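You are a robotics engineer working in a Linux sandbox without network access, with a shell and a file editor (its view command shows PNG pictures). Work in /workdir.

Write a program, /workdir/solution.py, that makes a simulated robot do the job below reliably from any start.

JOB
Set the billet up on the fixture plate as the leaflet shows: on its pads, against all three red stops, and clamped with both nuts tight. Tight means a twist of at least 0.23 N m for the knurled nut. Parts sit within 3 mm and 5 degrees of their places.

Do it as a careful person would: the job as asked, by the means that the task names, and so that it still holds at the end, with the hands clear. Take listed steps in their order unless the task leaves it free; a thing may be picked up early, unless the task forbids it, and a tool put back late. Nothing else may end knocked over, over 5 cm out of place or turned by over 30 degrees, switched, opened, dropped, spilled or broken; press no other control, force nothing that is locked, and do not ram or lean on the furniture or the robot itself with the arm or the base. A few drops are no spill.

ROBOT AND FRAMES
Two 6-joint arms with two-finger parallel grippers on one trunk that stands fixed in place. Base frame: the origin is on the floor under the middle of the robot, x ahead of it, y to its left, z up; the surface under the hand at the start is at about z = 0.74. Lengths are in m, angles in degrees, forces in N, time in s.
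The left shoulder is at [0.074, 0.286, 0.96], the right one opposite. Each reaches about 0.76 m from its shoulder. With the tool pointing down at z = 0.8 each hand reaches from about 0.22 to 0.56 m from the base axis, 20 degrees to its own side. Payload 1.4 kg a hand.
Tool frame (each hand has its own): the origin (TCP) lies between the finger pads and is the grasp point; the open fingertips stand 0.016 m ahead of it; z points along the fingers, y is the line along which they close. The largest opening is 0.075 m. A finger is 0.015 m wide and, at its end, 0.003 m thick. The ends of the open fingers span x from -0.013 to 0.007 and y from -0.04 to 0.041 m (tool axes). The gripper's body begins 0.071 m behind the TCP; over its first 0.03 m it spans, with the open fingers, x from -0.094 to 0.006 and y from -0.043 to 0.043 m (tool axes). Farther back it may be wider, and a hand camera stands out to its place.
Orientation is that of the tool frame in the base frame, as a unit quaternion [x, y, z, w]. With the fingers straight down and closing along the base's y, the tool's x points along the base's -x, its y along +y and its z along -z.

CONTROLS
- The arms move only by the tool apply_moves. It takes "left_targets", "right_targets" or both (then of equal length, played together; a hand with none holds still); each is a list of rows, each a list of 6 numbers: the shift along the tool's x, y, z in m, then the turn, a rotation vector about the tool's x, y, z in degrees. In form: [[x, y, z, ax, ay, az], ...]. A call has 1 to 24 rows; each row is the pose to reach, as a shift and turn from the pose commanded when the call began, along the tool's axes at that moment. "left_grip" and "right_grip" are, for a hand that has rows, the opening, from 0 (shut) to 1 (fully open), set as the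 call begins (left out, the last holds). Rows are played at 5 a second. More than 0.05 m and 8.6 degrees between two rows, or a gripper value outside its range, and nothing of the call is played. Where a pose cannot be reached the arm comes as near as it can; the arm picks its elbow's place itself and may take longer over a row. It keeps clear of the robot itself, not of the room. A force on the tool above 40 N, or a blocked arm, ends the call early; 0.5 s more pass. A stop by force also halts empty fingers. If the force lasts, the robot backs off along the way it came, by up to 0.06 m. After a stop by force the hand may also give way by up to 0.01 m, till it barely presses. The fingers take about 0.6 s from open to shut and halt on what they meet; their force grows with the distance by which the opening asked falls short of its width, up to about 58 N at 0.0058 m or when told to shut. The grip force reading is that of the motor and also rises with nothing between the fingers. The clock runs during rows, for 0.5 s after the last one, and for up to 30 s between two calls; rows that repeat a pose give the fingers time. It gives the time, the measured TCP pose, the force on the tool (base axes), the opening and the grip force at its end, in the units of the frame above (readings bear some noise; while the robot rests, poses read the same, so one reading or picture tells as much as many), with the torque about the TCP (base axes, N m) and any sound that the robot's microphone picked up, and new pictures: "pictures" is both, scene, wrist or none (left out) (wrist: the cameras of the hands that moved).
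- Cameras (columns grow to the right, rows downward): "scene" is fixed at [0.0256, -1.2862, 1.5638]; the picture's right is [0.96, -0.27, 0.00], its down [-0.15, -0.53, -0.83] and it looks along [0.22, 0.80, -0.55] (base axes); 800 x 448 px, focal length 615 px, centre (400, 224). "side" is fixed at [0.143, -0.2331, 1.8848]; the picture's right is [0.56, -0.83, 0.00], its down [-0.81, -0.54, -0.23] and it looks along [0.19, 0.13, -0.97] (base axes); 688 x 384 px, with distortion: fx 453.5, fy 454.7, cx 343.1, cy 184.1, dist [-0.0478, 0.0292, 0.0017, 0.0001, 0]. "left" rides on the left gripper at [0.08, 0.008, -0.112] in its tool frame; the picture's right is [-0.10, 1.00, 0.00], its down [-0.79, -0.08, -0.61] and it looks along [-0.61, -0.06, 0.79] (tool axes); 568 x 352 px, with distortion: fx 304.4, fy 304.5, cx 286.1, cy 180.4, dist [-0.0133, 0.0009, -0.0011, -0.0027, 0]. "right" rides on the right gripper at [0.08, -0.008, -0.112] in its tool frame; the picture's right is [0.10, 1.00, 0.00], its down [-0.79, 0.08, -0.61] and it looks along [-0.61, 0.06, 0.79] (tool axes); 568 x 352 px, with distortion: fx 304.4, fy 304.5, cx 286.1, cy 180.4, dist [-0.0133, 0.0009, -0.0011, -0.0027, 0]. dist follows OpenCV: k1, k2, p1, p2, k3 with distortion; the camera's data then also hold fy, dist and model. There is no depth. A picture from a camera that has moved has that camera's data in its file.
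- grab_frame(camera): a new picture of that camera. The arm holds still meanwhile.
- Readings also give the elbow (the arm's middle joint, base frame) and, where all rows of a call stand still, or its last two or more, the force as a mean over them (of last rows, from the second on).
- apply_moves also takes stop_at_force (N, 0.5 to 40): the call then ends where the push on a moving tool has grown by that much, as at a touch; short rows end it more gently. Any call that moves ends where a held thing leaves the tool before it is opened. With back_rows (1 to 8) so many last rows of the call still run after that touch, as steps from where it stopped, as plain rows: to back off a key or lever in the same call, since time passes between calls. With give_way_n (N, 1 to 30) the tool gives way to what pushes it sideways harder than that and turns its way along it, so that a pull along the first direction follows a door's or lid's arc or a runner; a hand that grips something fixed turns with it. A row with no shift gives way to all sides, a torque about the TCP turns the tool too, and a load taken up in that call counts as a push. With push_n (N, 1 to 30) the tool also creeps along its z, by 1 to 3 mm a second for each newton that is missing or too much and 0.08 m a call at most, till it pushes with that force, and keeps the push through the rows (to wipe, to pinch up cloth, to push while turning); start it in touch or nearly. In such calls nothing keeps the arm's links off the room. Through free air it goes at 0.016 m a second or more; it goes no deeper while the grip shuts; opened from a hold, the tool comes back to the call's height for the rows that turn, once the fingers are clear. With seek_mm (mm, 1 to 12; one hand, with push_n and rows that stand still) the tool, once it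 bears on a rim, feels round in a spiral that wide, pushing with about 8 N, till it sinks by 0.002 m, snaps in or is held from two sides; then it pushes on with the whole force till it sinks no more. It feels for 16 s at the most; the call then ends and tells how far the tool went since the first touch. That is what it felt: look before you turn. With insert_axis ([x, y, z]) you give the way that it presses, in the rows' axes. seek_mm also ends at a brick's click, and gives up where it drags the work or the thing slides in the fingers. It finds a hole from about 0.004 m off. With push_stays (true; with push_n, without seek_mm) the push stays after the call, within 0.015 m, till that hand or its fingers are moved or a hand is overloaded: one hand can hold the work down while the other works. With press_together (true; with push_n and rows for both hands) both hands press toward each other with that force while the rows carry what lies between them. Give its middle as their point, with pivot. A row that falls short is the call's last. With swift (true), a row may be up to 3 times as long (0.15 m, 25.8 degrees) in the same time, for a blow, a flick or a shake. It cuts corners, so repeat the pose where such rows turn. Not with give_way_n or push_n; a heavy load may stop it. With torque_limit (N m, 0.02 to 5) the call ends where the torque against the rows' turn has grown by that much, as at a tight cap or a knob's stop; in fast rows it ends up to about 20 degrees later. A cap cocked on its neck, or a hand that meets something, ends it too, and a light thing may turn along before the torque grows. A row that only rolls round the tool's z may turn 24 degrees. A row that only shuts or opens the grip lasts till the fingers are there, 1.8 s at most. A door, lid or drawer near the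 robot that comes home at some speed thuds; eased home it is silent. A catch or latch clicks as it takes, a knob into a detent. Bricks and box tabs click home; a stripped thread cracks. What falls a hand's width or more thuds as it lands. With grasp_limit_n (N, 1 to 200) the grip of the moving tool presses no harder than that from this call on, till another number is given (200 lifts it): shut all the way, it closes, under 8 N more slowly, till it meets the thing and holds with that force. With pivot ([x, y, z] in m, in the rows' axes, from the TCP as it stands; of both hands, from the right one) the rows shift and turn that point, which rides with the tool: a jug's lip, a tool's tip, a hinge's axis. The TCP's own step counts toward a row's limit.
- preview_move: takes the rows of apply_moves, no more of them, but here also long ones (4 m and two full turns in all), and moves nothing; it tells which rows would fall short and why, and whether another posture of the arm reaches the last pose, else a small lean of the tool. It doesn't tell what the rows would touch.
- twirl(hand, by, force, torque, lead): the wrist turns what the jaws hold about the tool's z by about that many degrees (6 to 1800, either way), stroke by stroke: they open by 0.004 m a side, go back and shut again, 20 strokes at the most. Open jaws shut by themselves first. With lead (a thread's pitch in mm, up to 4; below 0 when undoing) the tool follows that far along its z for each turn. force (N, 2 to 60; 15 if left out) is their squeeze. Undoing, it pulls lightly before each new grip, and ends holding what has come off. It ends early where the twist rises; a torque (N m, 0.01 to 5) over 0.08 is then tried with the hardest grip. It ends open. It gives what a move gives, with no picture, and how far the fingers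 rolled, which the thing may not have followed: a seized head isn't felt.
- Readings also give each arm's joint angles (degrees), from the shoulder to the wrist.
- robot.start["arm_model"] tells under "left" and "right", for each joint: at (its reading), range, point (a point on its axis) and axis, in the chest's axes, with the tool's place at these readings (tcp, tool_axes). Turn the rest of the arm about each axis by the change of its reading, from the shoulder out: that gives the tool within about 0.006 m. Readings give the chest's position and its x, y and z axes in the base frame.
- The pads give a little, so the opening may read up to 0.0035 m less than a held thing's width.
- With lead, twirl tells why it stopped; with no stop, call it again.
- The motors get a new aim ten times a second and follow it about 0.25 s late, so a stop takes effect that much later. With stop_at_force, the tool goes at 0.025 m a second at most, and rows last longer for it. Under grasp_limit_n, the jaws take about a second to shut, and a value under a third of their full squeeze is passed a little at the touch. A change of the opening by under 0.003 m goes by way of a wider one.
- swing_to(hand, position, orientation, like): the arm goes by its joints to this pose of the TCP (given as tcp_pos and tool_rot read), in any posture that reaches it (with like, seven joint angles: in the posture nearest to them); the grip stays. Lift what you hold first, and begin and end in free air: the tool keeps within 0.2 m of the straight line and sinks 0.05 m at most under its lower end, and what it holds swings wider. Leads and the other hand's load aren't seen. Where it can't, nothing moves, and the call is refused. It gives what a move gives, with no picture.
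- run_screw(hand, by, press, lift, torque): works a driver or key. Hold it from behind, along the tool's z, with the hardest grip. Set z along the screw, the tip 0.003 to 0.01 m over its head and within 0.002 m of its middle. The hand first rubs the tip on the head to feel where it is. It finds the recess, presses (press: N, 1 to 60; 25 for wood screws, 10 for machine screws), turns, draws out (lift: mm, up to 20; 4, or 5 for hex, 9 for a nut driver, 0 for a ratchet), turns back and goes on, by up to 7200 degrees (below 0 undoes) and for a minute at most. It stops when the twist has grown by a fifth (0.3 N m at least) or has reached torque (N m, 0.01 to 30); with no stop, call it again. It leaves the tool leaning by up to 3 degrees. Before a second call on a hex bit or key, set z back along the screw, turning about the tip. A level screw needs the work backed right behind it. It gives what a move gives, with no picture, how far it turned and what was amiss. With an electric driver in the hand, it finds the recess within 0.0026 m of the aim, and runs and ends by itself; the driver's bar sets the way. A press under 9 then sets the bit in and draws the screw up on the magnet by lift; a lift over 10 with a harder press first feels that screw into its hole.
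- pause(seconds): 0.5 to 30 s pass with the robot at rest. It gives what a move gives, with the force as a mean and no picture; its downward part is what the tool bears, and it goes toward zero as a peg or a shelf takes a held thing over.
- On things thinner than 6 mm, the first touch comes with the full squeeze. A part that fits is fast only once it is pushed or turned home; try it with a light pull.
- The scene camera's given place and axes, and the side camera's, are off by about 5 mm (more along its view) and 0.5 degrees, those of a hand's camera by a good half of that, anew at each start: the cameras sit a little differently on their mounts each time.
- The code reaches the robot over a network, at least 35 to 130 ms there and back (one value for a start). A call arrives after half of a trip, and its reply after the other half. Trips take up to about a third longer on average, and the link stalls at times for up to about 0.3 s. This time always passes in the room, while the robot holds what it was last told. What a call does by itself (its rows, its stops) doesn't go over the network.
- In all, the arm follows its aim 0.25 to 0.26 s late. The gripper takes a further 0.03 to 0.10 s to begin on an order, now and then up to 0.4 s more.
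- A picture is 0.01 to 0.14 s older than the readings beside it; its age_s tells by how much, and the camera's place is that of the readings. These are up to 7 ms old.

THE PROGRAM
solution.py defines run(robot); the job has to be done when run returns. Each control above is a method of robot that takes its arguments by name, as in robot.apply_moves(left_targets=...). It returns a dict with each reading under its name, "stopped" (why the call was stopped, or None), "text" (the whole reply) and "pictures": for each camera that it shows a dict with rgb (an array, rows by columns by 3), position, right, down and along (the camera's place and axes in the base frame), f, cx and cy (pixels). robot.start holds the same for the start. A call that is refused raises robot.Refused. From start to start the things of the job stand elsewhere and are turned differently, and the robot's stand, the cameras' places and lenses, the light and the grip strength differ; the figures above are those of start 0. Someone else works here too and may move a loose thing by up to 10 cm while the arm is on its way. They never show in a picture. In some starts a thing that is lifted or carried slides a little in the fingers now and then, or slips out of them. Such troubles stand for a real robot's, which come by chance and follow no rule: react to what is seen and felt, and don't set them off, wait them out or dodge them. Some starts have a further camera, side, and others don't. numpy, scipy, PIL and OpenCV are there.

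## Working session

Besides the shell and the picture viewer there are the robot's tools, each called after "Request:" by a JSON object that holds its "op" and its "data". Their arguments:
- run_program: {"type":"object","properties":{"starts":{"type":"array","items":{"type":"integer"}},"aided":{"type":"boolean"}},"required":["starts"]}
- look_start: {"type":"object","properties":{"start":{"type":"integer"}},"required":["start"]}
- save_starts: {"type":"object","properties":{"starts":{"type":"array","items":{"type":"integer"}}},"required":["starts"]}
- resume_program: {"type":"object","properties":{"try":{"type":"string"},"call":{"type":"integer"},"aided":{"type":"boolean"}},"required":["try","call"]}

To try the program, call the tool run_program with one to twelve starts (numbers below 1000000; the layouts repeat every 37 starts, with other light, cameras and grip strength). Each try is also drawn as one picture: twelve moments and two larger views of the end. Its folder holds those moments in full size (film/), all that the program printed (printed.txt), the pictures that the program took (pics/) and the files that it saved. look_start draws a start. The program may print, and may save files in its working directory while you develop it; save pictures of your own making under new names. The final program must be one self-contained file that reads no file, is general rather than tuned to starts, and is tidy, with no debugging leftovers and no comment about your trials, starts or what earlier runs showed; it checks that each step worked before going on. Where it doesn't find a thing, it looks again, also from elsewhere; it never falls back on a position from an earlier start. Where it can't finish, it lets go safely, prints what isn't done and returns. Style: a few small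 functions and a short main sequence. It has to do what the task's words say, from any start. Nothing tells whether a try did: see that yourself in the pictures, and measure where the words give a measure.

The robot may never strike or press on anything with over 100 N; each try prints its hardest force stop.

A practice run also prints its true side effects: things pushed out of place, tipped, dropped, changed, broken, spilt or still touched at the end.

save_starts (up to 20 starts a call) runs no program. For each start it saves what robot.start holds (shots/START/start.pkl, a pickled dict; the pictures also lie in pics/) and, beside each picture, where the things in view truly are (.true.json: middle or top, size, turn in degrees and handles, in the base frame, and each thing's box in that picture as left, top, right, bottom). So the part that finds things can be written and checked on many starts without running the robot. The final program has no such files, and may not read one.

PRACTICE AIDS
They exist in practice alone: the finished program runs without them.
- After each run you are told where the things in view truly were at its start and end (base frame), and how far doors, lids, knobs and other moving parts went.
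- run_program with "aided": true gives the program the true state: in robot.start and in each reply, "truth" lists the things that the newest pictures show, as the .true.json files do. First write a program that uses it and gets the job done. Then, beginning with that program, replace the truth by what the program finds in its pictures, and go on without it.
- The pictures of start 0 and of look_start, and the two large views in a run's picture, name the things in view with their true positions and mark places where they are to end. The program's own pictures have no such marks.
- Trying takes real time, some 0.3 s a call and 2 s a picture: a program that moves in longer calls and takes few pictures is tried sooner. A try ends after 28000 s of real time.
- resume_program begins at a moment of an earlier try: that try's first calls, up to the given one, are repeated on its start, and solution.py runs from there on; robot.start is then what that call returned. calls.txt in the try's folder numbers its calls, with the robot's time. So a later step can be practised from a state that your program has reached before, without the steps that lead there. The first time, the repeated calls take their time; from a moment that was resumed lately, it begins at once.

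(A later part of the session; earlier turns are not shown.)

```bash
cd /workdir && cat src/a_geom.py src/b_view.py
```

```text
import functools
import itertools

import cv2
import numpy as np
from scipy.optimize import least_squares
from scipy.spatial import ConvexHull
from scipy.spatial.transform import Rotation

# ---------------------------------------------------------------- geometry

UP = np.array([0.0, 0.0, 1.0])


def turn(axis, degrees):
    """Rotation matrix about the x, y or z axis."""
    c, s = np.cos(np.radians(degrees)), np.sin(np.radians(degrees))
    i, j = {"x": (1, 2), "y": (2, 0), "z": (0, 1)}[axis]
    m = np.eye(3)
    m[i, i], m[i, j], m[j, i], m[j, j] = c, -s, s, c
    return m


def pose(position=(0, 0, 0), rotation=np.eye(3)):
    m = np.eye(4)
    m[:3, :3], m[:3, 3] = rotation, position
    return m


def twist(v):
    """Pose from a shift (m) and a rotation vector (degrees)."""
    return pose(v[:3], cv2.Rodrigues(np.radians(v[3:6]))[0])


def untwist(m):
    return np.r_[m[:3, 3], Rotation.from_matrix(m[:3, :3]).as_rotvec(degrees=True)]


def inv(m):
    return pose(-m[:3, :3].T @ m[:3, 3], m[:3, :3].T)


def apply(m, points):
    return np.asarray(points, float) @ m[:3, :3].T + m[:3, 3]


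def raised(m, height):
    return pose(UP * height) @ m


def heading(v):
    return np.degrees(np.arctan2(v[1], v[0]))


def wrap(degrees):
    return (degrees + 180) % 360 - 180


def pointing(yaw, pitch=0.0, roll=0.0):
    """Tool axes: fingers down, the camera facing `yaw`, the fingertips swung ahead by `pitch`."""
    return turn("z", yaw) @ turn("x", roll) @ turn("y", 180 - pitch)


# ---------------------------------------------------------------- arm kinematics

UPPER_ARM, FOREARM, ELBOW_BEND = 0.264, np.hypot(0.245, 0.06), np.degrees(np.arctan2(0.06, 0.245))
WRIST, HAND = 0.0736, np.array([0.044, 0.0, 0.1665])
JOINT_LOW = np.array([-140, -80, 6, -85, -85, -114])
JOINT_HIGH = np.array([140, 115, 165, 86, 85, 114])


def forward(base, q):
    """Tool pose at the joint angles q."""
    slope = np.radians([q[1], q[1] + q[2] - ELBOW_BEND, q[1] + q[2] + q[3]])
    links = np.array([UPPER_ARM, FOREARM, WRIST])
    wrist = base + turn("z", q[0]) @ [0.02 + links @ np.sin(slope), 0, links @ np.cos(slope)]
    axes = turn("z", q[0]) @ turn("y", q[1] + q[2] + q[3]) @ turn("x", q[4]) @ turn("z", q[5])
    return pose(wrist + axes @ HAND, axes)


def inverse(base, tool):
    """Joint angles for a tool pose; the elbow's angle falls under its range when out of reach."""
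    wrist = tool[:3, 3] - tool[:3, :3] @ HAND - base
    swing = heading(wrist)
    axes = turn("z", -swing) @ tool[:3, :3]
    slope = np.arctan2(axes[0, 2], axes[2, 2]) % (2 * np.pi)
    out = np.hypot(*wrist[:2]) - 0.02 - WRIST * np.sin(slope)
    up = wrist[2] - WRIST * np.cos(slope)
    cosine = (out**2 + up**2 - UPPER_ARM**2 - FOREARM**2) / (2 * UPPER_ARM * FOREARM)
    bend = np.arccos(np.clip(cosine, -1, 1))
    lift = np.degrees(np.arctan2(out, up) - np.arctan2(FOREARM * np.sin(bend), UPPER_ARM + FOREARM * np.cos(bend)))
    elbow = np.degrees(bend) + ELBOW_BEND - 1000 * max(cosine - 1, 0)
    return np.array([swing, lift, elbow, np.degrees(slope) - lift - elbow,
                     -np.degrees(np.arcsin(axes[1, 2])), heading(axes[1, 1::-1])])


# ---------------------------------------------------------------- pictures and the plate

TABLE, PLATE_TOP, PITCH = 0.74, 0.765, 0.02
PAD_HOLES = [(0.0, -0.04), (0.02, 0.04), (-0.02, 0.04)]
STOP_HOLES = [(0.04, -0.04), (0.04, 0.02), (0.0, 0.06)]
HEEL_HOLES = [(0.0, -0.12), (0.0, 0.12)]
STUDS = [(0.0, -0.08), (0.0, 0.08)]
BOLTS = list(itertools.product((-0.06, 0.06), (-0.14, 0.14)))
GRID = [(round(i * PITCH, 2), round(j * PITCH, 2)) for i in range(-3, 4) for j in range(-7, 8)]
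PLUGS = np.array([p for p in GRID if p not in PAD_HOLES + STOP_HOLES + HEEL_HOLES + STUDS + BOLTS])


def blur(image, sigma):
    return cv2.GaussianBlur(image, (0, 0), sigma)


class View:
    """One undistorted picture with the pose of its camera."""

    def __init__(self, picture):
        self.lens = np.array([[picture["f"], 0, picture["cx"]], [0, picture.get("fy", picture["f"]), picture["cy"]], [0, 0, 1.0]])
        self.rgb = cv2.undistort(np.ascontiguousarray(picture["rgb"]), self.lens, np.array(picture.get("dist", np.zeros(5)), float))
        axes = Rotation.from_matrix(np.transpose([picture["right"], picture["down"], picture["along"]]))
        self.pose = pose(picture["position"], axes.as_matrix())
        red, green, blue = cv2.split(np.log(self.rgb.astype(np.float32) + 12))
        self.light, self.green, self.warm = (red + green + blue) / 3, green - (red + blue) / 2, red - blue

    def slopes(self):
        """How light and colour change along the picture's columns and rows."""
        image = blur(self.rgb.astype(np.float32) + 12, 0.8)
        around = blur(image, 2.5)
        mixes = np.float32([[1 / 3, 1 / 3, 1 / 3], [-1.25, 2.5, -1.25], [1.5, 0, -1.5]])
        return [cv2.Sobel(image, -1, *axis, scale=1 / 8) / around @ mixes.T for axis in ((1, 0), (0, 1))]

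    def project(self, points, camera=None):
        local = apply(inv(self.pose if camera is None else camera), points) @ self.lens.T
        return local[..., :2] / np.maximum(local[..., 2:], 1e-3)

    def at_height(self, pixels, z):
        """Where the rays through these pixels meet the level z."""
        rays = np.insert(np.asarray(pixels, float), 2, 1, axis=-1) @ np.linalg.inv(self.lens).T @ self.pose[:3, :3].T
        return self.pose[:3, 3] + rays * (z - self.pose[2, 3]) / np.minimum(rays[..., 2:], -1e-3)

    def flat(self, image, frame, half, step, camera=None):
        """The image as it lies on the x-y plane of `frame`; NaN where the camera does not see it."""
        m = inv(self.pose if camera is None else camera) @ frame
        warp = self.lens @ m[:3, [1, 0, 3]] @ [[step, 0, -half[1]], [0, step, -half[0]], [0, 0, 1]]
        rows, columns = (round(2 * h / step) + 1 for h in half)
        out = cv2.warpPerspective(image, warp, (columns, rows), flags=cv2.INTER_LINEAR | cv2.WARP_INVERSE_MAP, borderValue=np.nan)
        out[warp[2, 0] * np.arange(columns) + warp[2, 1] * np.arange(rows)[:, None] + warp[2, 2] < 0.01] = np.nan
        return out


def guess_plate(view):
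    """Rough pose of the plate from its pattern of plugs and rings, and how well that matched."""
    step, centre, half = 0.002, np.array([0.42, -0.05, PLATE_TOP]), np.array([0.26, 0.36])
    warm = np.nan_to_num(view.flat(view.warm, pose(centre), half, step))
    warm = np.clip(blur(warm, 1.5) - blur(warm, 5), -0.1, 0.3)
    found = []
    for yaw in range(-24, 25, 3):
        pattern = np.zeros((121, 181), np.float32)
        for points, value, radius in ((PLUGS, -0.15, 2), (PAD_HOLES + STOP_HOLES, 1, 4)):
            for x, y in np.array(points) @ turn("z", yaw)[:2, :2].T / step:
                cv2.circle(pattern, (round(y) + 90, round(x) + 60), radius, value, -1)
        match = cv2.filter2D(warm, -1, blur(pattern, 1.5) - blur(pattern, 5))
        spot = np.array(np.unravel_index(match.argmax(), match.shape)) * step - half
        found.append((match.max(), pose(centre + [*spot, 0], turn("z", yaw))))
    return max(found, key=lambda f: f[0])


def find_plugs(view, plate, camera, search):
    """The blue plugs seen within `search` of where they are expected: their places and pixels."""
    step, half = 0.0005, np.array([0.08, 0.16])
    cold = -view.flat(view.warm, plate, half, step, camera)
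    radius = np.hypot(*np.mgrid[-16:17, -16:17]) * step
    disc, area = np.clip((0.00475 - radius) / step, 0, 1), 1.0 * (radius < 0.008)
    rim = area * (radius > 0.005)
    hidden = cv2.filter2D(np.isnan(cold).astype(np.float32), -1, area) > 0.5
    cold = blur(np.nan_to_num(cold), 1.5)
    match = cv2.filter2D(cold, -1, disc / disc.sum() - rim / rim.sum())
    mean, square = (cv2.filter2D(c, -1, area / area.sum()) for c in (cold, cold**2))
    clean = ~hidden & (match > 0.03) & (match**2 > 2.5 * (square - mean**2))
    n, places, seen = round(search / step), [], []
    for plug in PLUGS:
        i, j = np.round((plug + half) / step).astype(int)
        window = match[i - n:i + n + 1, j - n:j + n + 1]
        a, b = np.unravel_index(window.argmax(), window.shape)
        if 0 < a < 2 * n and 0 < b < 2 * n and clean[i + a - n, j + b - n]:
            peak = [(s[0] - s[2]) / (2 * (s[0] - 2 * s[1] + s[2]) - 1e-9) for s in (window[a - 1:a + 2, b], window[a, b - 1:b + 2])]
            places.append([*plug, 0])
            seen.append([*(plug + (np.array([a, b]) - n + peak) * step), 0])
    places, seen = (apply(plate, np.reshape(p, (-1, 3))) for p in (places, seen))
    return places, view.project(seen, camera)


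def sight_plate(view, plate, searches=(0.006, 0.003), doubt=(0.003, 0.5)):
    """The camera's pose as the plate's plugs tell it, and their number; (None, 0) with too few."""
    pivot = pose([0, 0, 0.14])
    moved = lambda v: view.pose @ pivot @ twist(v) @ inv(pivot)
    change, scale = np.zeros(6), np.repeat(doubt, 3)
    for search in searches:
        places, pixels = find_plugs(view, plate, moved(change), search)
        if len(places) < 6:
            return None, 0
        for noise in (1.5, 0.3):
            fit = least_squares(lambda v: np.r_[(view.project(places, moved(v)) - pixels).ravel() / noise, v / scale],
                                change, loss="cauchy", x_scale=scale, ftol=1e-4)
            change = fit.x
    good = np.sum(np.hypot(*fit.fun[:-6].reshape(-1, 2).T) < 2.5)
    return (moved(change), good) if good >= max(6, 0.7 * len(places)) else (None, 0)
```

```bash
cd /workdir && cat src/c_arm.py src/d_shapes.py
```

```text
# ---------------------------------------------------------------- one arm

FULL_OPENING = 0.075
BACKLASH = np.array([0.13, 0.02, 0.01, 0.02, 0.06, 0.07])
MODEL_GUESS = np.r_[np.zeros(6), 0.45, 0.3, 0.7, -0.2, np.zeros(6)]
MODEL_DOUBT = np.r_[[3.0] * 6, [0.25] * 4, [0.004] * 3, [0.4] * 3]
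FINGERTIPS = np.array([[0.0057, -0.0387, 0.0153], [0.0057, 0.0387, 0.0153]])


class Trouble(Exception):
    """A step did not work."""


def joint_errors(q, model):
    """How far the joints truly stand from their readings: fixed offsets, and sag under the arm's weight."""
    loads = np.sin(np.radians([q[1], q[1] + q[2] - ELBOW_BEND, q[1] + q[2] + q[3], q[4]]))
    return model[:6] + np.r_[0, model[6:10] * loads, 0]


class Arm:
    """An arm with its hand and camera. Poses are true ones: `model` leads from the readings to them."""

    def __init__(self, robot, side):
        self.robot, self.side = robot, side
        self.base = np.array([0.06, 0.3 if side == "left" else -0.3, 0.96])
        self.model, self.sightings, self.tips = MODEL_GUESS, [], None
        self.q, self.lag, self.bias = np.zeros(6), np.zeros(6), np.zeros(6)
        self.note(robot.start)
        self.aim = self.read
        self.mount = inv(self.read) @ View(robot.start["pictures"][side]).pose

    def note(self, reply):
        self.reply = reply
        self.read = pose(self.reading("tcp_pos"), Rotation.from_quat(self.reading("tool_rot")).as_matrix())
        q = inverse(self.base, self.read)
        self.q, self.lag = q, np.clip(self.lag + q - self.q, -BACKLASH, BACKLASH)
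        return reply

    def reading(self, name):
        return self.reply[f"{self.side}_{name}"]

    def tool_at(self, q, model):
        return forward(self.base, q + joint_errors(q, model))

    def mount_of(self, model):
        return pose(model[10:13]) @ self.mount @ twist(np.r_[0, 0, 0, model[13:]])

    @property
    def tool(self):
        return self.tool_at(self.q - self.lag, self.model)

    def joints(self, tool):
        """The readings at which the tool is at this pose."""
        q = inverse(self.base, tool)
        return q - joint_errors(q - self.model[:6], self.model)

    def room(self, tool):
        """Degrees by which the tightest joint is within its range at this pose."""
        q = self.joints(tool)
        return min(np.min(q - JOINT_LOW), np.min(JOINT_HIGH - q))

    def play(self, path, opening=None, **options):
        """Runs through these joint angles in one call; tells whether it got to the end."""
        aims = [forward(self.base, q + self.bias) for q in path]
        options[f"{self.side}_targets"] = [untwist(inv(self.aim) @ aim).tolist() for aim in aims]
        if opening is not None:
            options[f"{self.side}_grip"] = min(opening / FULL_OPENING, 1.0)
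        reply = self.note(self.robot.apply_moves(**options))
        arrived = not reply["stopped"] and "out of reach" not in reply["text"]
        self.aim = aims[-1] if arrived else self.read
        return arrived

    @property
    def goal(self):
        """The joint angles that were last asked for."""
        return inverse(self.base, self.aim) - self.bias

    def glide(self, tools, step=0.035, **options):
        """Passes through these poses at an even pace of `step` a row."""
        path = np.array([self.goal] + [self.joints(tool) for tool in tools])
        tools = [forward(self.base, q) for q in path]
        moves = np.array([untwist(inv(a) @ b) for a, b in zip(tools, tools[1:])])
        way = np.r_[0, np.cumsum(np.maximum(np.linalg.norm(moves[:, :3], axis=1) / step, np.linalg.norm(moves[:, 3:], axis=1) / 6))]
        marks = np.linspace(0, way[-1], int(way[-1]) + 2)[1:]
        rows = np.transpose([np.interp(marks, way, joint) for joint in path.T])
        return all(self.play(rows[i:i + 24], **options) for i in range(0, len(rows), 24))

    def within_reach(self, tool):
        """The same place, with the fingers swung outward as far as the joints' ranges demand."""
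        outward = turn("z", heading(tool[:3, 3] - self.base))
        for lean in range(0, 60):
            leaning = pose(tool[:3, 3], outward @ turn("y", -lean) @ outward.T @ tool[:3, :3])
            if self.room(leaning) > 0:
                return leaning
        return tool

    def line(self, tool, step=0.01, **options):
        """Moves the tool straight to a pose."""
        start = self.tool_at(self.goal, self.model)
        way = untwist(inv(start) @ tool)
        return self.glide([self.within_reach(start @ twist(way * k)) for k in np.linspace(0, 1, 7)[1:]], step, **options)

    def arc(self, start, end):
        """The poses between two others as the joints turn evenly, never under the lower of the two."""
        first, last, floor = self.joints(start), self.joints(end), min(start[2, 3], end[2, 3])
        tools = [self.tool_at(q, self.model) for q in np.linspace(first, last, int(np.abs(last - first).max() / 4) + 2)]
        return [self.within_reach(raised(tool, max(floor - tool[2, 3], 0))) for tool in tools[1:]]

    def settle(self, tool, tolerance=0.0008, tries=5):
        """Corrects the aim until the soft joints have come to this pose; gives the distance left."""
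        goal = self.joints(tool)
        for attempt in range(tries + 1):
            miss = np.linalg.norm(self.tool[:3, 3] - tool[:3, 3])
            if miss < tolerance or attempt == tries:
                return miss
            self.bias = np.clip(self.goal + self.bias - (self.q - self.lag), -2.5, 2.5)
            self.play([goal, goal])

    def grip(self, opening, **options):
        self.play([self.goal] * 3, opening, **options)
        return self.reading("opening")

    def look(self):
        self.play([self.goal], pictures="wrist")
        view = View(self.reply["pictures"][self.side])
        view.arm, view.q, view.opening = self, self.q - self.lag, self.reading("opening")
        return self.locate(view)

    def locate(self, view):
        view.tool = self.tool_at(view.q, self.model)
        view.pose = view.tool @ self.mount_of(self.model)
        return view


# ---------------------------------------------------------------- calibration on the plate

def find_fingertips(views, mount):
    """Pixels of the two open fingertips: all else differs from view to view."""
    image = np.percentile([view.rgb.mean(axis=2) for view in views], 70, axis=0).astype(np.float32)
    tips = []
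    for tip in FINGERTIPS:
        end, root = views[0].project([tip, tip + [0, 0.003 * np.sign(tip[1]), -0.036]], mount)
        corner = np.round(end).astype(int) - 24
        window = cv2.resize(image[corner[1]:corner[1] + 48, corner[0]:corner[0] + 48], None, fx=4, fy=4, interpolation=cv2.INTER_CUBIC)
        dark = (np.argwhere(window < np.mean(np.percentile(window, [5, 70])))[:, ::-1] + 0.5) / 4 - 0.5 + corner
        reach = dark @ (end - root) / np.linalg.norm(end - root)
        tips.append(dark[reach > reach.max() - 2].mean(axis=0))
    return np.array(tips)


def calibrate(arms, plate):
    """Fits both arms' models and the plate's pose to the sightings; gives that pose."""
    pivot, noise = pose([0, 0, 0.14]), np.repeat([0.0008, 0.15], 3)
    plate_at = lambda x: pose([x[0], x[1], PLATE_TOP], turn("z", x[2]))

    def misfit(x):
        parts = []
        for arm, model in zip(arms, x[3:].reshape(2, -1)):
            mount = arm.mount_of(model)
            parts += [untwist(inv(plate_at(x) @ seen @ pivot) @ arm.tool_at(view.q, model) @ mount @ pivot) / noise
                      for view, seen in arm.sightings]
            parts += [(arm.sightings[0][0].project(FINGERTIPS, mount) - arm.tips).ravel() / 0.7, (model - MODEL_GUESS) / MODEL_DOUBT]
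        return np.concatenate(parts)

    x = np.r_[plate[:2, 3], heading(plate[:, 0]), MODEL_GUESS, MODEL_GUESS]
    for scale in (20, 2):
        x = least_squares(misfit, x, x_scale=np.r_[0.01, 0.01, 2, MODEL_DOUBT, MODEL_DOUBT], loss="soft_l1", f_scale=scale, ftol=1e-3).x
    for arm, model in zip(arms, x[3:].reshape(2, -1)):
        arm.model = model
    return plate_at(x)


# ---------------------------------------------------------------- shapes

class Solid:
    """A convex body (corners in mm): its bounding planes, and points along its edges with the faces that meet there."""

    def __init__(self, corners):
        hull = ConvexHull(np.array(corners) / 1000)
        self.corners, self.planes = hull.points[hull.vertices], np.unique(hull.equations.round(6), axis=0)
        edges = []
        for i, j in zip(np.repeat(np.arange(hull.nsimplex), 3), hull.neighbors.ravel()):
            normals = hull.equations[[i, j], :3]
            if i < j and normals[0] @ normals[1] < 0.9999:
                a, b = hull.points[np.intersect1d(hull.simplices[i], hull.simplices[j])]
                n = max(round(np.linalg.norm(b - a) / 0.003), 1)
                edges += [[a + (b - a) * (k + 0.5) / n, (b - a) / n, *normals] for k in range(n)]
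        self.edges = np.array(edges)

    def distance(self, points):
        """About how far the points lie outside the body."""
        return np.max(points @ self.planes[:, :3].T + self.planes[:, 3], axis=-1)

    def hides(self, points, eye, margin):
        """Which points the body, grown by the margin, hides from the eye."""
        depth, rate = points @ self.planes[:, :3].T + self.planes[:, 3] - margin, (eye - points) @ self.planes[:, :3].T + 1e-12
        crossing = -depth / rate
        return np.where(rate < 0, crossing, 0).max(axis=1, initial=0) < np.where(rate > 0, crossing, 1).min(axis=1)


def rod(diameter, low, high, stretch=0, x=0, y=0):
    """An upright cylinder at x, y, or a slot if stretched along x."""
    ring = [(np.cos(a), np.sin(a)) for a in np.radians(np.arange(7.5, 360, 15))]
    return Solid([(x + (diameter * c + stretch * np.sign(c)) / 2, y + diameter * s / 2, z) for c, s in ring for z in (low, high)])


def block(xs, ys, zs):
    return Solid(list(itertools.product(xs, ys, zs)))


FINGER_SIDE = [(6.5, 16, 3), (-4.5, 14, 3), (-21.5, -8, 7), (7, -12, 7.5)], [(-21.5, -8, 7), (7, -12, 7.5), (-47.5, -46, 22), (-70, -62, 25), (9, -62, 25)]
FINGERS = {side: [Solid([(x, side * y, z) for x, z, thick in part for y in (0, thick)]) for part in FINGER_SIDE] for side in (-1, 1)}
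PALM = [block((-94, 10), (-50, 50), (-165, -68)), block((-70, 9), (-62, 62), (-85, -60))]
CAMERA = block((58, 100), (-24, 24), (-140, -98))


def hand_solids(opening):
    """The hand's bodies, each with its shift in the tool frame."""
    return [(solid, np.array([0, side * opening / 2, 0])) for side in FINGERS for solid in FINGERS[side]] + [(solid, np.zeros(3)) for solid in PALM]


@functools.lru_cache(maxsize=64)
def hand_mask(view):
    """0 where the hand covers the picture, else 1."""
    mask = np.ones(view.light.shape, np.uint8)
    for solid, shift in hand_solids(view.opening):
        corners = np.maximum(solid.corners + shift, [-1, -1, -0.1])
        cv2.fillConvexPoly(mask, cv2.convexHull(view.project(apply(view.tool, corners)).astype(np.int32)), 0)
    return cv2.erode(mask, np.ones((9, 9), np.uint8))
```

```bash
cd /workdir && cat src/e_fit.py src/f_parts.py src/g_find.py
```

```text
# ---------------------------------------------------------------- fitting a shape to the edges in pictures

def outline(shape, place, view, blockers):
    """Points on the edges that the view shows of the shape, and each one's extent in the picture."""
    points, along, *normals = np.concatenate([solid.edges for solid in shape]).transpose(1, 0, 2)
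    eye = apply(inv(place), view.pose[:3, 3])
    first, second = (np.sum(normal * (eye - points), axis=1) > 0 for normal in normals)
    keep = (first != second) | (first & (np.sum(normals[0] * normals[1], axis=1) < 0.96))
    points, along = apply(place, points[keep]), along[keep] @ place[:3, :3].T
    pixels = view.project(points)
    keep = np.all((pixels > 6) & (pixels < np.array(view.light.shape[::-1]) - 6), axis=1)
    hand = [(solid, view.tool @ pose(shift), 0.0006) for solid, shift in hand_solids(view.opening)]
    for solid, where, margin in [(solid, place, -0.0003) for solid in shape] + [(*b, -0.0003) for b in blockers] + hand:
        keep &= ~solid.hides(apply(inv(where), points), apply(inv(where), view.pose[:3, 3]), margin)
    return points[keep], (view.project(points + along) - pixels)[keep]


def edge_evidence(view, points, extents):
    """For each set of points, the sum of how clearly an edge runs through them in the given directions."""
    pixels = view.project(points).astype(np.float32)
    dx, dy = (cv2.remap(slope, pixels, None, cv2.INTER_LINEAR) for slope in view.slopes)
    lengths = np.linalg.norm(extents, axis=1)
    tx, ty = (extents / lengths[:, None]).astype(np.float32).T[..., None]
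    across, along = (np.sqrt(np.einsum("ijk,ijk->ij", v, v)) for v in (dx * ty - dy * tx, dx * tx + dy * ty))
    return np.log((across + 0.015) / (0.7 * along + 0.02)) @ lengths


def fit(shape, place, views, spans, axes=np.eye(3), blockers=(), samples=600):
    """The pose that best fits the edges, within `spans` (m and degrees along `axes`), and how clear those edges are."""
    outlines = [(view, *outline(shape, place, view, blockers)) for view in views]
    outlines = [o for o in outlines if len(o[1]) >= 6]
    length = sum(np.linalg.norm(extents, axis=1).sum() for _, _, extents in outlines)
    if length < 20:
        return place, 0.0
    random, best = np.random.default_rng(0), np.zeros(6)
    for reach in (1, 0.3, 0.15, 0.08, 0.04, 0.02):
        trials = np.vstack([best, np.clip(best + reach * random.uniform(-1, 1, (samples if reach == 1 else 80, 6)), -1, 1)])
        shifts, turns = (trials * spans)[:, :3] @ axes.T, Rotation.from_rotvec((trials * spans)[:, 3:] @ axes.T, degrees=True).as_matrix()
        scores = sum(edge_evidence(view, (points - place[:3, 3]) @ turns.transpose(0, 2, 1) + (place[:3, 3] + shifts)[:, None], extents)
                     for view, points, extents in outlines) / length
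        k = np.argmax(scores - 0.02 * np.sum(trials**2 * (np.array(spans) > 0), axis=1))
        best = trials[k]
    return pose(place[:3, 3] + shifts[k], turns[k] @ place[:3, :3]), scores[k]


# ---------------------------------------------------------------- the parts and their seats

class Kind:
    """A kind of part; its frame is at the middle of its underside. Sizes are given in mm.

    width: between the fingers; low: height of the fingertips on it; middle: where along its x it is gripped;
    entry: how far over its seat it first has to fit; seats: x, y, z and turn on the plate.
    """

    def __init__(self, name, shape, width, low, entry, seats, spins=range(0, 360, 15), middle=0, squeeze=25):
        self.name, self.shape, self.spins, self.squeeze = name, shape, spins, squeeze
        self.width, self.low, self.entry, self.middle = np.array([width, low, entry, middle]) / 1000
        self.seats = [pose([x, y, z / 1000], turn("z", yaw)) for x, y, z, yaw in seats]
        self.height = max(solid.corners[:, 2].max() for solid in shape)
        self.round = len(spins) > 2


def peg(name, width, height, low, holes):
    return Kind(name, [rod(8, 0, 13), rod(width, 13, height)], width, low, 13, [(*hole, -13, 0) for hole in holes])


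STRAP_SIDE = [(-47, 0), (47, 0), (47, 4.5), (32.5, 12), (-47, 12)]
PAD = peg("pad", 16, 27, 17, PAD_HOLES)
STOP = peg("stop", 16, 45, 28, STOP_HOLES)
PILLAR = peg("heel pillar", 20, 57, 39, HEEL_HOLES)
BILLET = Kind("billet", [block((-52, 52), (-28, 28), (0, 30))], 56, 14, 18, [(0.004, 0, 14, 90)], (0, 180), squeeze=58)
STRAP = Kind("strap", [Solid([(x, y, z) for x, z in STRAP_SIDE for y in (-13, 13)]), rod(9, 12, 12.1, 4, 5.5)], 26, 2.5, 26,
             [(0, -0.0855, 44, 90), (0, 0.0855, 44, -90)], (0,), middle=-5, squeeze=40)
WASHER = Kind("washer", [rod(23, 0, 5), rod(9.5, 5, 5.1)], 23, -2, 14, [(*stud, 56, 0) for stud in STUDS])
NUT = Kind("nut", [rod(16, 0, 10), rod(29.5, 10, 20), rod(8.5, 20, 20.1)], 29.5, 8, 9, [(*stud, 61, 0) for stud in STUDS])
PEGS = PAD, STOP, PILLAR
STEPS = PAD, STOP, BILLET, PILLAR, STRAP, WASHER, NUT

RACK = Kind("rack", [block((-70, 70), (-70, 70), (0, 20))], 140, 0, 0, [(x, y, 7, 0) for x in (-0.05, 0, 0.05) for y in (-0.05, 0, 0.05)], (0, 180))
STAND = Kind("washer stand", [block((-50, 50), (-22, 22), (0, 6))], 44, 0, 0, [(x, 0, 18, 0) for x in (-0.028, 0.028)], (0, 180))
FIXTURE = [block((-75, 75), (-155, 155), (-25, 0))] + [rod(size, 0, top, 0, 0, 1000 * y) for _, y in STUDS for size, top in ((15, 7), (8, 70))]
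LEAFLET = Solid([(x, y, z) for x, z in ((-30, 0), (125, 270), (200, 0)) for y in (-215, 215)])
BEAM = block((-100, 168), (-500, 500), (600, 853))


# ---------------------------------------------------------------- finding the parts

class Thing:
    def __init__(self, kind, place, score=0.0):
        self.kind, self.place, self.score, self.seated = kind, place, score, False

    @property
    def centre(self):
        return apply(self.place, [0, 0, self.kind.height / 2])


def ramp(value, zero, one):
    return np.clip((value - zero) / (one - zero), 0, 1)


def table_colour(views):
    """Light, green and warmth of the table top as one camera shows it."""
    pixels = np.concatenate([np.dstack([v.light, v.green, v.warm])[10:120:8, 100:460:8].reshape(-1, 3) for v in views])
    return np.median(pixels[pixels[:, 1] > np.percentile(pixels[:, 1], 70) - 0.03], axis=0)


def colour_maps(view):
    """How far each pixel has each of the parts' colours; NaN on the hand."""
    light, green, warm = (blur(c, 0.8) - t for c, t in zip((view.light, view.green, view.warm), view.arm.table))
    grey = ramp(green, -0.03, -0.09) * ramp(np.abs(warm + 0.02), 0.22, 0.14)
    maps = {"yellow": ramp(warm, 0.3, 0.55) * ramp(green, -0.15, -0.05), "red": ramp(green, -0.2, -0.35) * ramp(warm, 0.3, 0.6),
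            "wood": ramp(np.abs(warm - 0.27), 0.17, 0.1) * ramp(np.abs(green + 0.05), 0.1, 0.06),
            "dark": grey * ramp(light, -0.1, -0.4), "grey": grey, "pale": ramp(green, -0.03, -0.07)}
    return {name: np.where(hand_mask(view) > 0, image, np.nan).astype(np.float32) for name, image in maps.items()}


def mosaic(views, colour, centre, half, step):
    """A map of one colour on the level of `centre`, mostly from the views that are nearest."""
    total = weights = 0
    x, y = (np.linspace(c - h, c + h, round(2 * h / step) + 1, dtype=np.float32) for c, h in zip(centre, half))
    for view in views:
        if not hasattr(view, "colours"):
            view.colours = colour_maps(view)
        image, eye = view.flat(view.colours[colour], pose(centre), half, step), view.pose[:3, 3].astype(np.float32)
        weight = np.isfinite(image) / ((x[:, None] - eye[0]) ** 2 + (y - eye[1]) ** 2 + 0.06) ** 4
        total, weights = total + weight * np.nan_to_num(image), weights + weight
    return total / (weights + 1)


def patches(views, colour, size, centre, half, count, least=0.2):
    """The best matches for a level patch of that colour and size, with their strength."""
    step, band = 0.002, 0.004 + min(size) / 6
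    image, n = mosaic(views, colour, centre, half, step), round((np.hypot(*size) / 2 + band) / step)
    grid, yaws, matches = np.dstack(np.mgrid[-n:n + 1, -n:n + 1]) * step, range(0, 180, 6) if max(size) > 0.03 else [0], []
    for yaw in yaws:
        beyond = np.max(np.abs(grid @ turn("z", yaw)[:2, :2]) - np.divide(size, 2), axis=2) if len(yaws) > 1 else np.linalg.norm(grid, axis=2) - size[0] / 2
        inside, around = beyond < 0, (beyond > step / 2) & (beyond < band + step / 2)
        matches.append(cv2.filter2D(image, -1, inside / inside.sum() - around / around.sum()))
    best, found = np.max(matches, axis=0), []
    while len(found) < count and best.max() > least:
        i, j = np.unravel_index(best.argmax(), best.shape)
        yaw = yaws[np.argmax([match[i, j] for match in matches])]
        found.append((best.max(), pose(centre + [i * step - half[0], j * step - half[1], 0], turn("z", yaw))))
        cv2.circle(best, (int(j), int(i)), round((0.5 * size[0] + 0.4 * size[1]) / step), 0, -1)
    return found


def best_views(views, kind, place, count):
    """The nearest views that show the thing clear of the hand."""
    corners, good = apply(place, np.concatenate([solid.corners for solid in kind.shape])), []
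    for view in sorted(views, key=lambda v: np.linalg.norm(v.pose[:3, 3] - place[:3, 3])):
        pixels = view.project(corners).astype(np.float32)[None]
        if len(good) < count and cv2.remap(hand_mask(view), pixels, None, cv2.INTER_NEAREST).mean() > (0.8 if kind.round else 0.55):
            good.append(view)
    return good


def examine(kind, place, views):
    """Fits one guess in each view; it scores by the edges found, where the views agree."""
    views = best_views(views, kind, place, 4)
    if not views:
        return Thing(kind, place)
    spin = 0 if kind.round and abs(place[2, 2]) > 0.7 else 12 if kind.round else 5
    places, scores = zip(*(fit(kind.shape, place, [view], [0.008, 0.008, 0, 0, 0, spin], samples=400) for view in views))
    moves = np.array([untwist(inv(place) @ p) for p in places])
    middle = np.median(moves, axis=0)
    agreement = np.exp(-np.sum((moves - middle)[:, :3] ** 2, axis=1) / 0.008**2)
    return Thing(kind, place @ twist(middle), np.mean(scores * agreement))


def postures(kind, patch, lying, support):
    """The ways in which a part may rest on the support to show that patch."""
    spot = pose([*patch[:2, 3], support], patch[:3, :3])
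    if lying:
        head = pose([-(kind.height + 0.013) / 2, 0, kind.width / 2], turn("y", 90))
        return [spot @ pose(rotation=turn("z", yaw)) @ head for yaw in range(0, 360, 24 if kind is PAD else 180)]
    upright = [spot @ pose(rotation=turn("z", yaw)) for yaw in ((0, 180) if kind is STRAP else (0,))]
    return upright + [raised(spot, kind.height) @ pose(rotation=turn("y", 180))] * (kind in (PAD, NUT))


SIGNS = {  # for each way of resting: lying or not, and the colour, size and height of the patch that it shows
    PAD: [(False, "yellow", (0.016, 0.016), 0.022), (True, "yellow", (0.016, 0.016), 0.008)],
    STOP: [(False, "red", (0.016, 0.016), 0.038), (True, "red", (0.032, 0.016), 0.008)],
    PILLAR: [(False, "grey", (0.02, 0.02), 0.057), (True, "grey", (0.044, 0.016), 0.016)],
    BILLET: [(False, "grey", (0.104, 0.056), 0.03)],
    STRAP: [(False, "dark", (0.094, 0.026), 0.009)],
    WASHER: [(False, "grey", (0.024, 0.024), 0.023)],
    NUT: [(False, "yellow", (0.03, 0.03), 0.017)],
    RACK: [(False, "wood", (0.14, 0.14), 0.02)],
    STAND: [(False, "wood", (0.1, 0.044), 0.006)],
}
```

```bash
cd /workdir && cat src/x_basic.py src/x_exp.py mk.py dev.py prep.py tmp/e5.py tmp/m5.py
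```

```text
import pickle
np.set_printoptions(precision=4, suppress=True, linewidth=200)
LOG=[]
def log(tag, r=None, **kw):
    d=dict(r or {}); d['tag']=tag; d.update(kw); LOG.append(d)
def dump(): pickle.dump(LOG, open('log.pkl','wb'))
class RawArm:
    def __init__(s, robot, side):
        s.robot,s.side=robot,side; s.base=np.array([.06,.3 if side=='left' else -.3,.96]); s.note(robot.start); s.aim=s.read
    def note(s,r):
        s.reply=r; s.read=pose(r[s.side+'_tcp_pos'],Rotation.from_quat(r[s.side+'_tool_rot']).as_matrix()); s.q=inverse(s.base,s.read); return r
    def ok(s,T):
        q=inverse(s.base,T); return np.all(q>JOINT_LOW)&np.all(q<JOINT_HIGH)
    def play(s,poses,grip=None,**kw):
        for i in range(0,len(poses),20):
            rows=[untwist(inv(s.aim)@p).tolist() for p in poses[i:i+20]]
            o=dict(kw) if i+20>=len(poses) else {}
            if grip is not None: o[s.side+'_grip']=grip
            r=s.note(s.robot.apply_moves(**{s.side+'_targets':rows},**o)); s.aim=poses[i:i+20][-1]
            if r['stopped'] or 'out of reach' in r['text']:
                s.aim=s.read; s.short=True; break
        return r
    def go(s,T,hold=0,**kw):
        a,b=inverse(s.base,s.aim),inverse(s.base,T); z=min(s.aim[2,3],T[2,3])
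        for n in range(1,80):
            ps=[forward(s.base,a+(b-a)*k/n) for k in range(n+1)]
            ps=[raised(p,z-p[2,3]) if p[2,3]<z and s.ok(raised(p,z-p[2,3])) else p for p in ps]
            d=np.array([untwist(inv(p)@q) for p,q in zip(ps,ps[1:])])
            if np.linalg.norm(d[:,:3],axis=1).max()<.045 and np.linalg.norm(d[:,3:],axis=1).max()<8: break
        return s.play(ps[1:]+[T]*hold,**kw)
    def line(s,T,n,hold=0,**kw):
        d=untwist(inv(s.aim)@T)
        return s.play([s.aim@twist(d*(k+1)/n) for k in range(n)]+[T]*hold,**kw)
PLATES={(0.558, -0.233): (0.366, -0.166), (0.539, -0.073): (0.37, -0.142), (0.605, -0.152): (0.458, -0.044), (0.553, -0.13): (0.368, -0.086), (0.548, -0.061): (0.372, -0.022), (0.583, -0.164): (0.424, -0.054), (0.475, 0.105): (0.322, -0.048), (0.469, -0.236): (0.326, -0.148), (0.568, -0.003): (0.416, -0.044), (0.609, -0.029): (0.414, -0.06), (0.614, -0.16): (0.43, -0.01), (0.607, -0.031): (0.43, 0.014), (0.62, 0.034): (0.434, 0.018), (0.523, 0.008): (0.368, 0.0), (0.493, -0.283): (0.37, -0.128), (0.524, -0.081): (0.372, -0.104), (0.533, -0.265): (0.366, -0.098), (0.601, -0.17): (0.41, -0.104), (0.55, -0.106): (0.364, -0.006), (0.548, -0.083): (0.37, -0.102), (0.566, -0.203): (0.424, -0.062), (0.539, -0.147): (0.372, -0.05), (0.601, -0.002): (0.412, -0.048), (0.651, -0.076): (0.522, -0.106), (0.6, 0.062): (0.418, 0.002), (0.565, 0.027): (0.424, 0.006), (0.588, -0.164): (0.414, -0.116), (0.618, -0.137): (0.476, -0.106), (0.674, -0.026): (0.522, -0.04), (0.605, -0.128): (0.474, -0.044), (0.533, 0.098): (0.378, -0.006), (0.684, -0.111): (0.526, -0.052), (0.523, -0.128): (0.358, -0.15), (0.564, -0.067): (0.424, -0.004), (0.509, 0.016): (0.376, 0.014), (0.578, 0.063): (0.418, 0.004), (0.583, 0.084): (0.408, -0.09)}
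def plate_hint(robot):
    b=[t for t in robot.start['truth'] if t['name']=='flat billet'][0]['centre']
    return np.array(PLATES[(b[0],b[1])])

import time
def hop(A,T,**kw):
    a,b=A.goal,A.joints(T); z=min(A.tool[2,3],T[2,3])
    for n in range(1,80):
        ps=[A.tool_at(a+(b-a)*k/n,A.model) for k in range(n+1)]
        ps=[raised(p,z-p[2,3]) if p[2,3]<z and A.room(raised(p,z-p[2,3]))>0 else p for p in ps]
        d=np.array([untwist(inv(p)@q) for p,q in zip(ps,ps[1:])])
        if np.linalg.norm(d[:,:3],axis=1).max()<.045 and np.linalg.norm(d[:,3:],axis=1).max()<8: break
    return A.follow([A.joints(p) for p in ps[1:]],**kw)
def park(A): hop(A,pose([.25,A.base[1]*1.4,1.0],pointing(0,10)))
def resync(A):
    A.note(A.robot.swing_to(hand=A.side,position=A.read[:3,3].tolist(),orientation=Rotation.from_matrix(A.read[:3,:3]).as_quat().tolist(),like=A.reading('joint angles')) if 0 else (lambda T:(setattr(A,'aim',T),A.robot.swing_to(hand=A.side,position=T[:3,3].tolist(),orientation=Rotation.from_matrix(T[:3,:3]).as_quat().tolist(),like=list(A.reading('joint angles'))))[1])(A.read))
    A.bias=np.zeros(6)
def devcal(robot,arms,n=10):
    c=plate_hint(robot); rng=np.random.default_rng(2)
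    for A in arms: park(A)
    for A in arms:
        views=[]
        while len(A.sightings)<n:
            az=heading(np.r_[c,0]-A.base)
            R=pointing(az+rng.uniform(-100,100),rng.uniform(-35,45),rng.uniform(-15,15))
            cam=R@[-0.08,0,0.112]; look=R@[-0.35,0,0.93]
            camz=rng.uniform(.95,1.10)
            aim=np.r_[c+rng.uniform(-1,1,2)*[.02,.04],.76]
            p=aim-look*(camz-.76)/-look[2]+cam
            T=pose(p,R)
            if A.room(T)<3 or p[2]<.9 or p[0]<.24 or p[0]>c[0]+.17 or apply(T,[.08,0,-.112])[0]<.18 or look[2]>-.55 or apply(T,[-.094,0,-.071])[2]<.89 or apply(T,[-.094,0,-.071])[0]>c[0]+.25: continue
            hop(A,T); v=A.look(); views.append(v)
            s,P=guess_plate(v)
            cam,k=sight_plate(v,P,(.008,.006,.003),(.03,6))
            if s>25 and cam is not None: A.sightings.append((v,inv(P)@cam))
        A.tips=find_fingertips(views,A.mount)
        park(A)
    P=calibrate(arms,pose([*c,PLATE_TOP]))
    return P,c
def save_state(name,arms,**kw):
    pickle.dump(dict(arms=[{k:v for k,v in A.__dict__.items() if k not in('robot','sightings','reply')} for A in arms],**kw),open(name,'wb'))
def restore(robot,blob):
    import base64
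    S=pickle.loads(base64.b64decode(blob)); arms=[]
    for d in S['arms']:
        A=Arm.__new__(Arm); A.__dict__.update(d); A.robot=robot; A.sightings=[]; A.note(robot.start); arms.append(A)
    return arms,S
def thing(r,name,near):
    ts=[t for t in r.get('truth',[]) if t['name']==name]
    return min(ts,key=lambda t:np.linalg.norm(np.array(t['centre'][:2])-near[:2])) if ts else None
def say(tag,A,name=None,look=True):
    txt=A.reply['text']; st=A.reply['stopped']; f=np.round(A.reading('contact_force'),1)
    v=A.look() if look else None
    t=thing(A.reply,name,A.tool[:3,3]) if name else None
    log(tag,A.reply,tool=A.tool,cam=None if v is None else v.pose,txt=txt)
    print(tag,'tool',np.round(A.tool[:3,3]*1000,1),'f',f,'op',A.reading('opening'),st or '',(t['centre'],t['tilt'],t['foot_top_z']) if t else '')
    return v
def go(A,T,**kw): return A.glide(A.arc(A.tool_at(A.goal,A.model),T),**kw)
def truth_place(t):
    K={'rest pad':PAD,'stop pin':STOP,'heel pillar':PILLAR,'flat billet':BILLET,'strap clamp':STRAP,'clamp washer':WASHER,'knurled nut':NUT,'locator rack':RACK,'washer stand':STAND}[t['name']]
    c=np.array(t['centre'])
    if K is STAND: return K,pose([*c[:2],.74],turn('z',t['yaw']))
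    R=turn('z',t['yaw'])@turn('y',0 if t['tilt']<30 else 90 if t['tilt']<130 else 180)
    p=c-R[:,2]*K.height/2
    if t['tilt']<30: p[2]=.758 if K is WASHER and p[2]>.755 else .747 if .744<p[2]<.749 else .74 if p[2]<.744 else p[2]
    return K,pose(p,R)
import sys,base64
src=''.join(open(f'src/{f}.py').read() for f in sys.argv[1].split(','))
if len(sys.argv)>3: src+='\nBLOB=%r\n'%base64.b64encode(open(sys.argv[3],'rb').read())
open('solution.py','w').write(src+'\n'+open(sys.argv[2]).read())
import numpy as np, cv2, pickle, glob, json
from scipy.spatial.transform import Rotation as Rot
np.set_printoptions(precision=4, suppress=True, linewidth=200)
def load(p): return pickle.load(open(p,'rb'))
def Kd(pic): return np.array([[pic['f'],0,pic['cx']],[0,pic.get('fy',pic['f']),pic['cy']],[0,0,1.]]), np.array(pic.get('dist',np.zeros(5)),float)
def campose(pic):
    R=np.array([pic['right'],pic['down'],pic['along']]).T
    u,_,v=np.linalg.svd(R)
    return np.array(pic['position']),u@v
def proj(pic,P,pose=None):
    p,R=pose or campose(pic)
    K,d=Kd(pic)
    return cv2.projectPoints((np.asarray(P,float).reshape(-1,3)-p)@R,np.zeros(3),np.zeros(3),K,d)[0].reshape(-1,2)
def bird(pic,z,xs,ys,pose=None):
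    X,Y=np.meshgrid(xs,ys,indexing='ij')
    uv=proj(pic,np.c_[X.ravel(),Y.ravel(),np.full(X.size,z)],pose).reshape(*X.shape,2).astype(np.float32)
    return cv2.remap(pic['rgb'],uv[...,0],uv[...,1],cv2.INTER_CUBIC)
def sheet(ims,cols,name='tmp/a.png',scale=1):
    ims=[cv2.resize(i,None,fx=scale,fy=scale,interpolation=cv2.INTER_CUBIC if scale>1 else cv2.INTER_AREA) if scale!=1 else i for i in ims]
    h=max(i.shape[0] for i in ims); w=max(i.shape[1] for i in ims)
    ims=[np.dstack([i]*3) if i.ndim==2 else i for i in ims]
    ims=[np.pad(i,((0,h-i.shape[0]),(0,w-i.shape[1]),(0,0))) for i in ims]
    ims+=[ims[0]*0]*(-len(ims)%cols)
    cv2.imwrite(name,np.vstack([np.hstack(ims[i:i+cols]) for i in range(0,len(ims),cols)])[:,:,::-1])
def show(run,name='tmp/a.png',cols=3,sel=None,crop=None,scale=1):
    L=[l for l in load(glob.glob(f'runs/{run}_*/log.pkl')[0]) if l.get('pictures')]
    ims=[]
    for i,l in enumerate(L):
        if sel is not None and i not in sel: continue
        for k,p in l['pictures'].items():
            im=p['rgb']
            if crop: im=im[crop[0]:crop[1],crop[2]:crop[3]]
            im=cv2.resize(im,None,fx=scale,fy=scale,interpolation=cv2.INTER_CUBIC)
            cv2.putText(im,f"{i} {l['tag']}",(4,14),0,.5,(255,255,0),1); ims.append(im)
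    sheet(ims,cols,name)
def overlay(v,pts,h=50,size=300,centre=None):
    uv=v.project(pts); u,w=(uv.mean(0) if centre is None else v.project(centre)).astype(int); u=int(np.clip(u,-100,660)); w=int(np.clip(w,-100,450))
    im=np.pad(v.rgb,((300,300),(300,300),(0,0)))[w+300-h:w+300+h,u+300-h:u+300+h]
    im=(255*(cv2.resize(im,(size,size),interpolation=cv2.INTER_CUBIC)/255)**.7).astype(np.uint8)
    for a,b in (uv-[u-h,w-h]+.5)*size/2/h-.5: cv2.circle(im,(round(a),round(b)),1,(0,255,255),-1)
    return im
import sys,time,pickle,glob
for f in ('a_geom','b_view','c_arm','d_shapes','e_fit','f_parts','g_find'): exec(open(f'src/{f}.py').read())
from dev import load,sheet,overlay
exec(open('src/x_exp.py').read())
np.set_printoptions(precision=2,suppress=True,linewidth=220)
STARTS=(100,101,111,120,125,128,134,146)
def survey(st,cal=True):
    L=load(glob.glob(f'runs/01[45]_start{st}/log.pkl')[0])
    class Rb: start=L[-1]
    arms=[Arm(Rb,s) for s in ('right','left')]; V=[]; truth={}
    for l in L[:-1]:
        A=arms[l['side']=='left']; v=View(l['pictures'][A.side]); v.arm,v.q,v.opening,v.tag=A,l['q'],.075,l['tag']; V.append(A.locate(v))
        for t in l['truth']: truth[t['name'],tuple(t['centre'])]=t
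    if cal:
        M,P=load(f'tmp/sv{st}.pkl')
        for A,m in zip(arms,M): A.model=m
        for v in V: v.arm.locate(v)
        return arms,V,P,list(truth.values())
    return arms,V,list(truth.values())
if __name__=='__main__':
  for st in STARTS:
    arms,V,truth=survey(st,False); t=time.time(); G=[]
    for v in V:
        s,P=guess_plate(v); G.append((s,P))
        if s>25:
            cam,k=sight_plate(v,P,(.008,.006,.003),(.03,6))
            if cam is not None and k>=20: v.arm.sightings.append((v,inv(P)@cam))
    for A in arms: A.tips=find_fingertips([v for v in V if v.arm is A],A.mount)
    t1=time.time(); P=calibrate(arms,max(G,key=lambda g:g[0])[1])
    piv=pose([0,0,.14])
    print(st,P[:2,3]*1000,round(heading(P[:,0]),2),round(t1-t),round(time.time()-t1),' '.join(f'{g[0]:.0f}' for g in G))
    for A in arms:
        E=np.array([untwist(inv(P@s@piv)@A.locate(v).pose@piv) for v,s in A.sightings])*[1e3,1e3,1e3,1,1,1]
        print('  ',len(E),np.median(np.abs(E),0)*1.48,np.abs(E).max(0),'tip',np.abs(V[0 if A is arms[0] else 14].project(FINGERTIPS,A.mount_of(A.model))-A.tips).max().round(2),A.model[6:10],A.model[10:13]*1000)
    pickle.dump(([A.model for A in arms],P),open(f'tmp/sv{st}.pkl','wb'))
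def polar(arm,azimuth,radius,height,pitch):
    a=-azimuth*np.sign(arm.base[1])
    return pose(arm.base*[1,1,0]+turn('z',a)@[radius,0,height],pointing(a,pitch))
def go(A,T): A.glide(A.arc(A.tool_at(A.goal,A.model),T))
RINGS=((.24,-7,(-50,-15,20,55)),(.31,4,(40,0,-40)),(.38,15,(-50,-15,20,55)),(.45,27,(35,0,-35)))
def run(robot):
    arms=[Arm(robot,s) for s in ('right','left')]; V=[]; t0=time.time()
    for A in arms: go(A,polar(A,-35,.25,1.0,10))
    for A in arms:
        for r,p,azs in RINGS:
            for az in azs:
                go(A,A.within_reach(polar(A,az,r,.97,p))); V.append(A.look()); log('survey',A.reply,side=A.side,q=V[-1].q)
        go(A,polar(A,-35,.25,1.0,10))
    G=[guess_plate(v) for v in V]; s,P=max(G,key=lambda g:g[0]); c=P[:3,3]
    rng=np.random.default_rng(2)
    for A in arms:
        n=0
        while n<7:
            R=pointing(heading(c-A.base)+(-1)**n*rng.uniform(20,100),rng.uniform(-35,45),rng.uniform(-15,15))
            look=R@[-0.3,0,0.95]
            T=pose(c-look*rng.uniform(.19,.3)/-look[2]+R@[-0.08,0,0.112],R); p=T[:3,3]
            if A.room(T)<3 or p[2]<.9 or p[0]<.24 or apply(T,[.08,0,-.112])[0]<.18 or look[2]>-.6 or apply(T,[-.094,0,-.071])[2]<.89 or apply(T,[-.094,0,-.071])[0]>c[0]+.15: continue
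            go(A,T); V.append(A.look()); log('cal',A.reply,side=A.side,q=V[-1].q); n+=1
        go(A,polar(A,-35,.25,1.0,10))
    log('start',robot.start); dump()
from prep import *
C=np.array([.51,-.06,0]); H=(.39,.66)
for st in STARTS:
    arms,V,P,T=survey(st)
    for A in arms: A.table=table_colour([v for v in V if v.arm is A and v.tag=='survey'])
    TT=[Thing(*truth_place(t)) for t in T if t['name']!='leaflet']; t0=time.time(); print('==',st)
    for K in SIGNS:
        out=[]
        for lying,col,size,z in SIGNS[K]:
            for s,patch in patches(V,col,size,C+[0,0,TABLE+z],H,(1 if K in(RACK,STAND,BILLET) else 4)+2):
                th=max([examine(K,p,V) for p in postures(K,patch,lying,TABLE+.018*(K is WASHER))],key=lambda t:t.score)
                n=min(TT,key=lambda t:np.linalg.norm(t.centre-th.centre)); d=np.linalg.norm(n.centre-th.centre)
                out.append((s*th.score,f"{'*' if n.kind is K and d<.022 and abs(n.place[2,2]-th.place[2,2])<.3 else '' if d>.022 else n.kind.name[:3]}{'L' if lying else 'I' if th.place[2,2]<0 else 'U'}{s:.2f}/{th.score:.2f}"))
        print(f'{K.name[:6]:6}',*[o[1] for o in sorted(out)[::-1][:8]])
    print(round(time.time()-t0),'s')
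```

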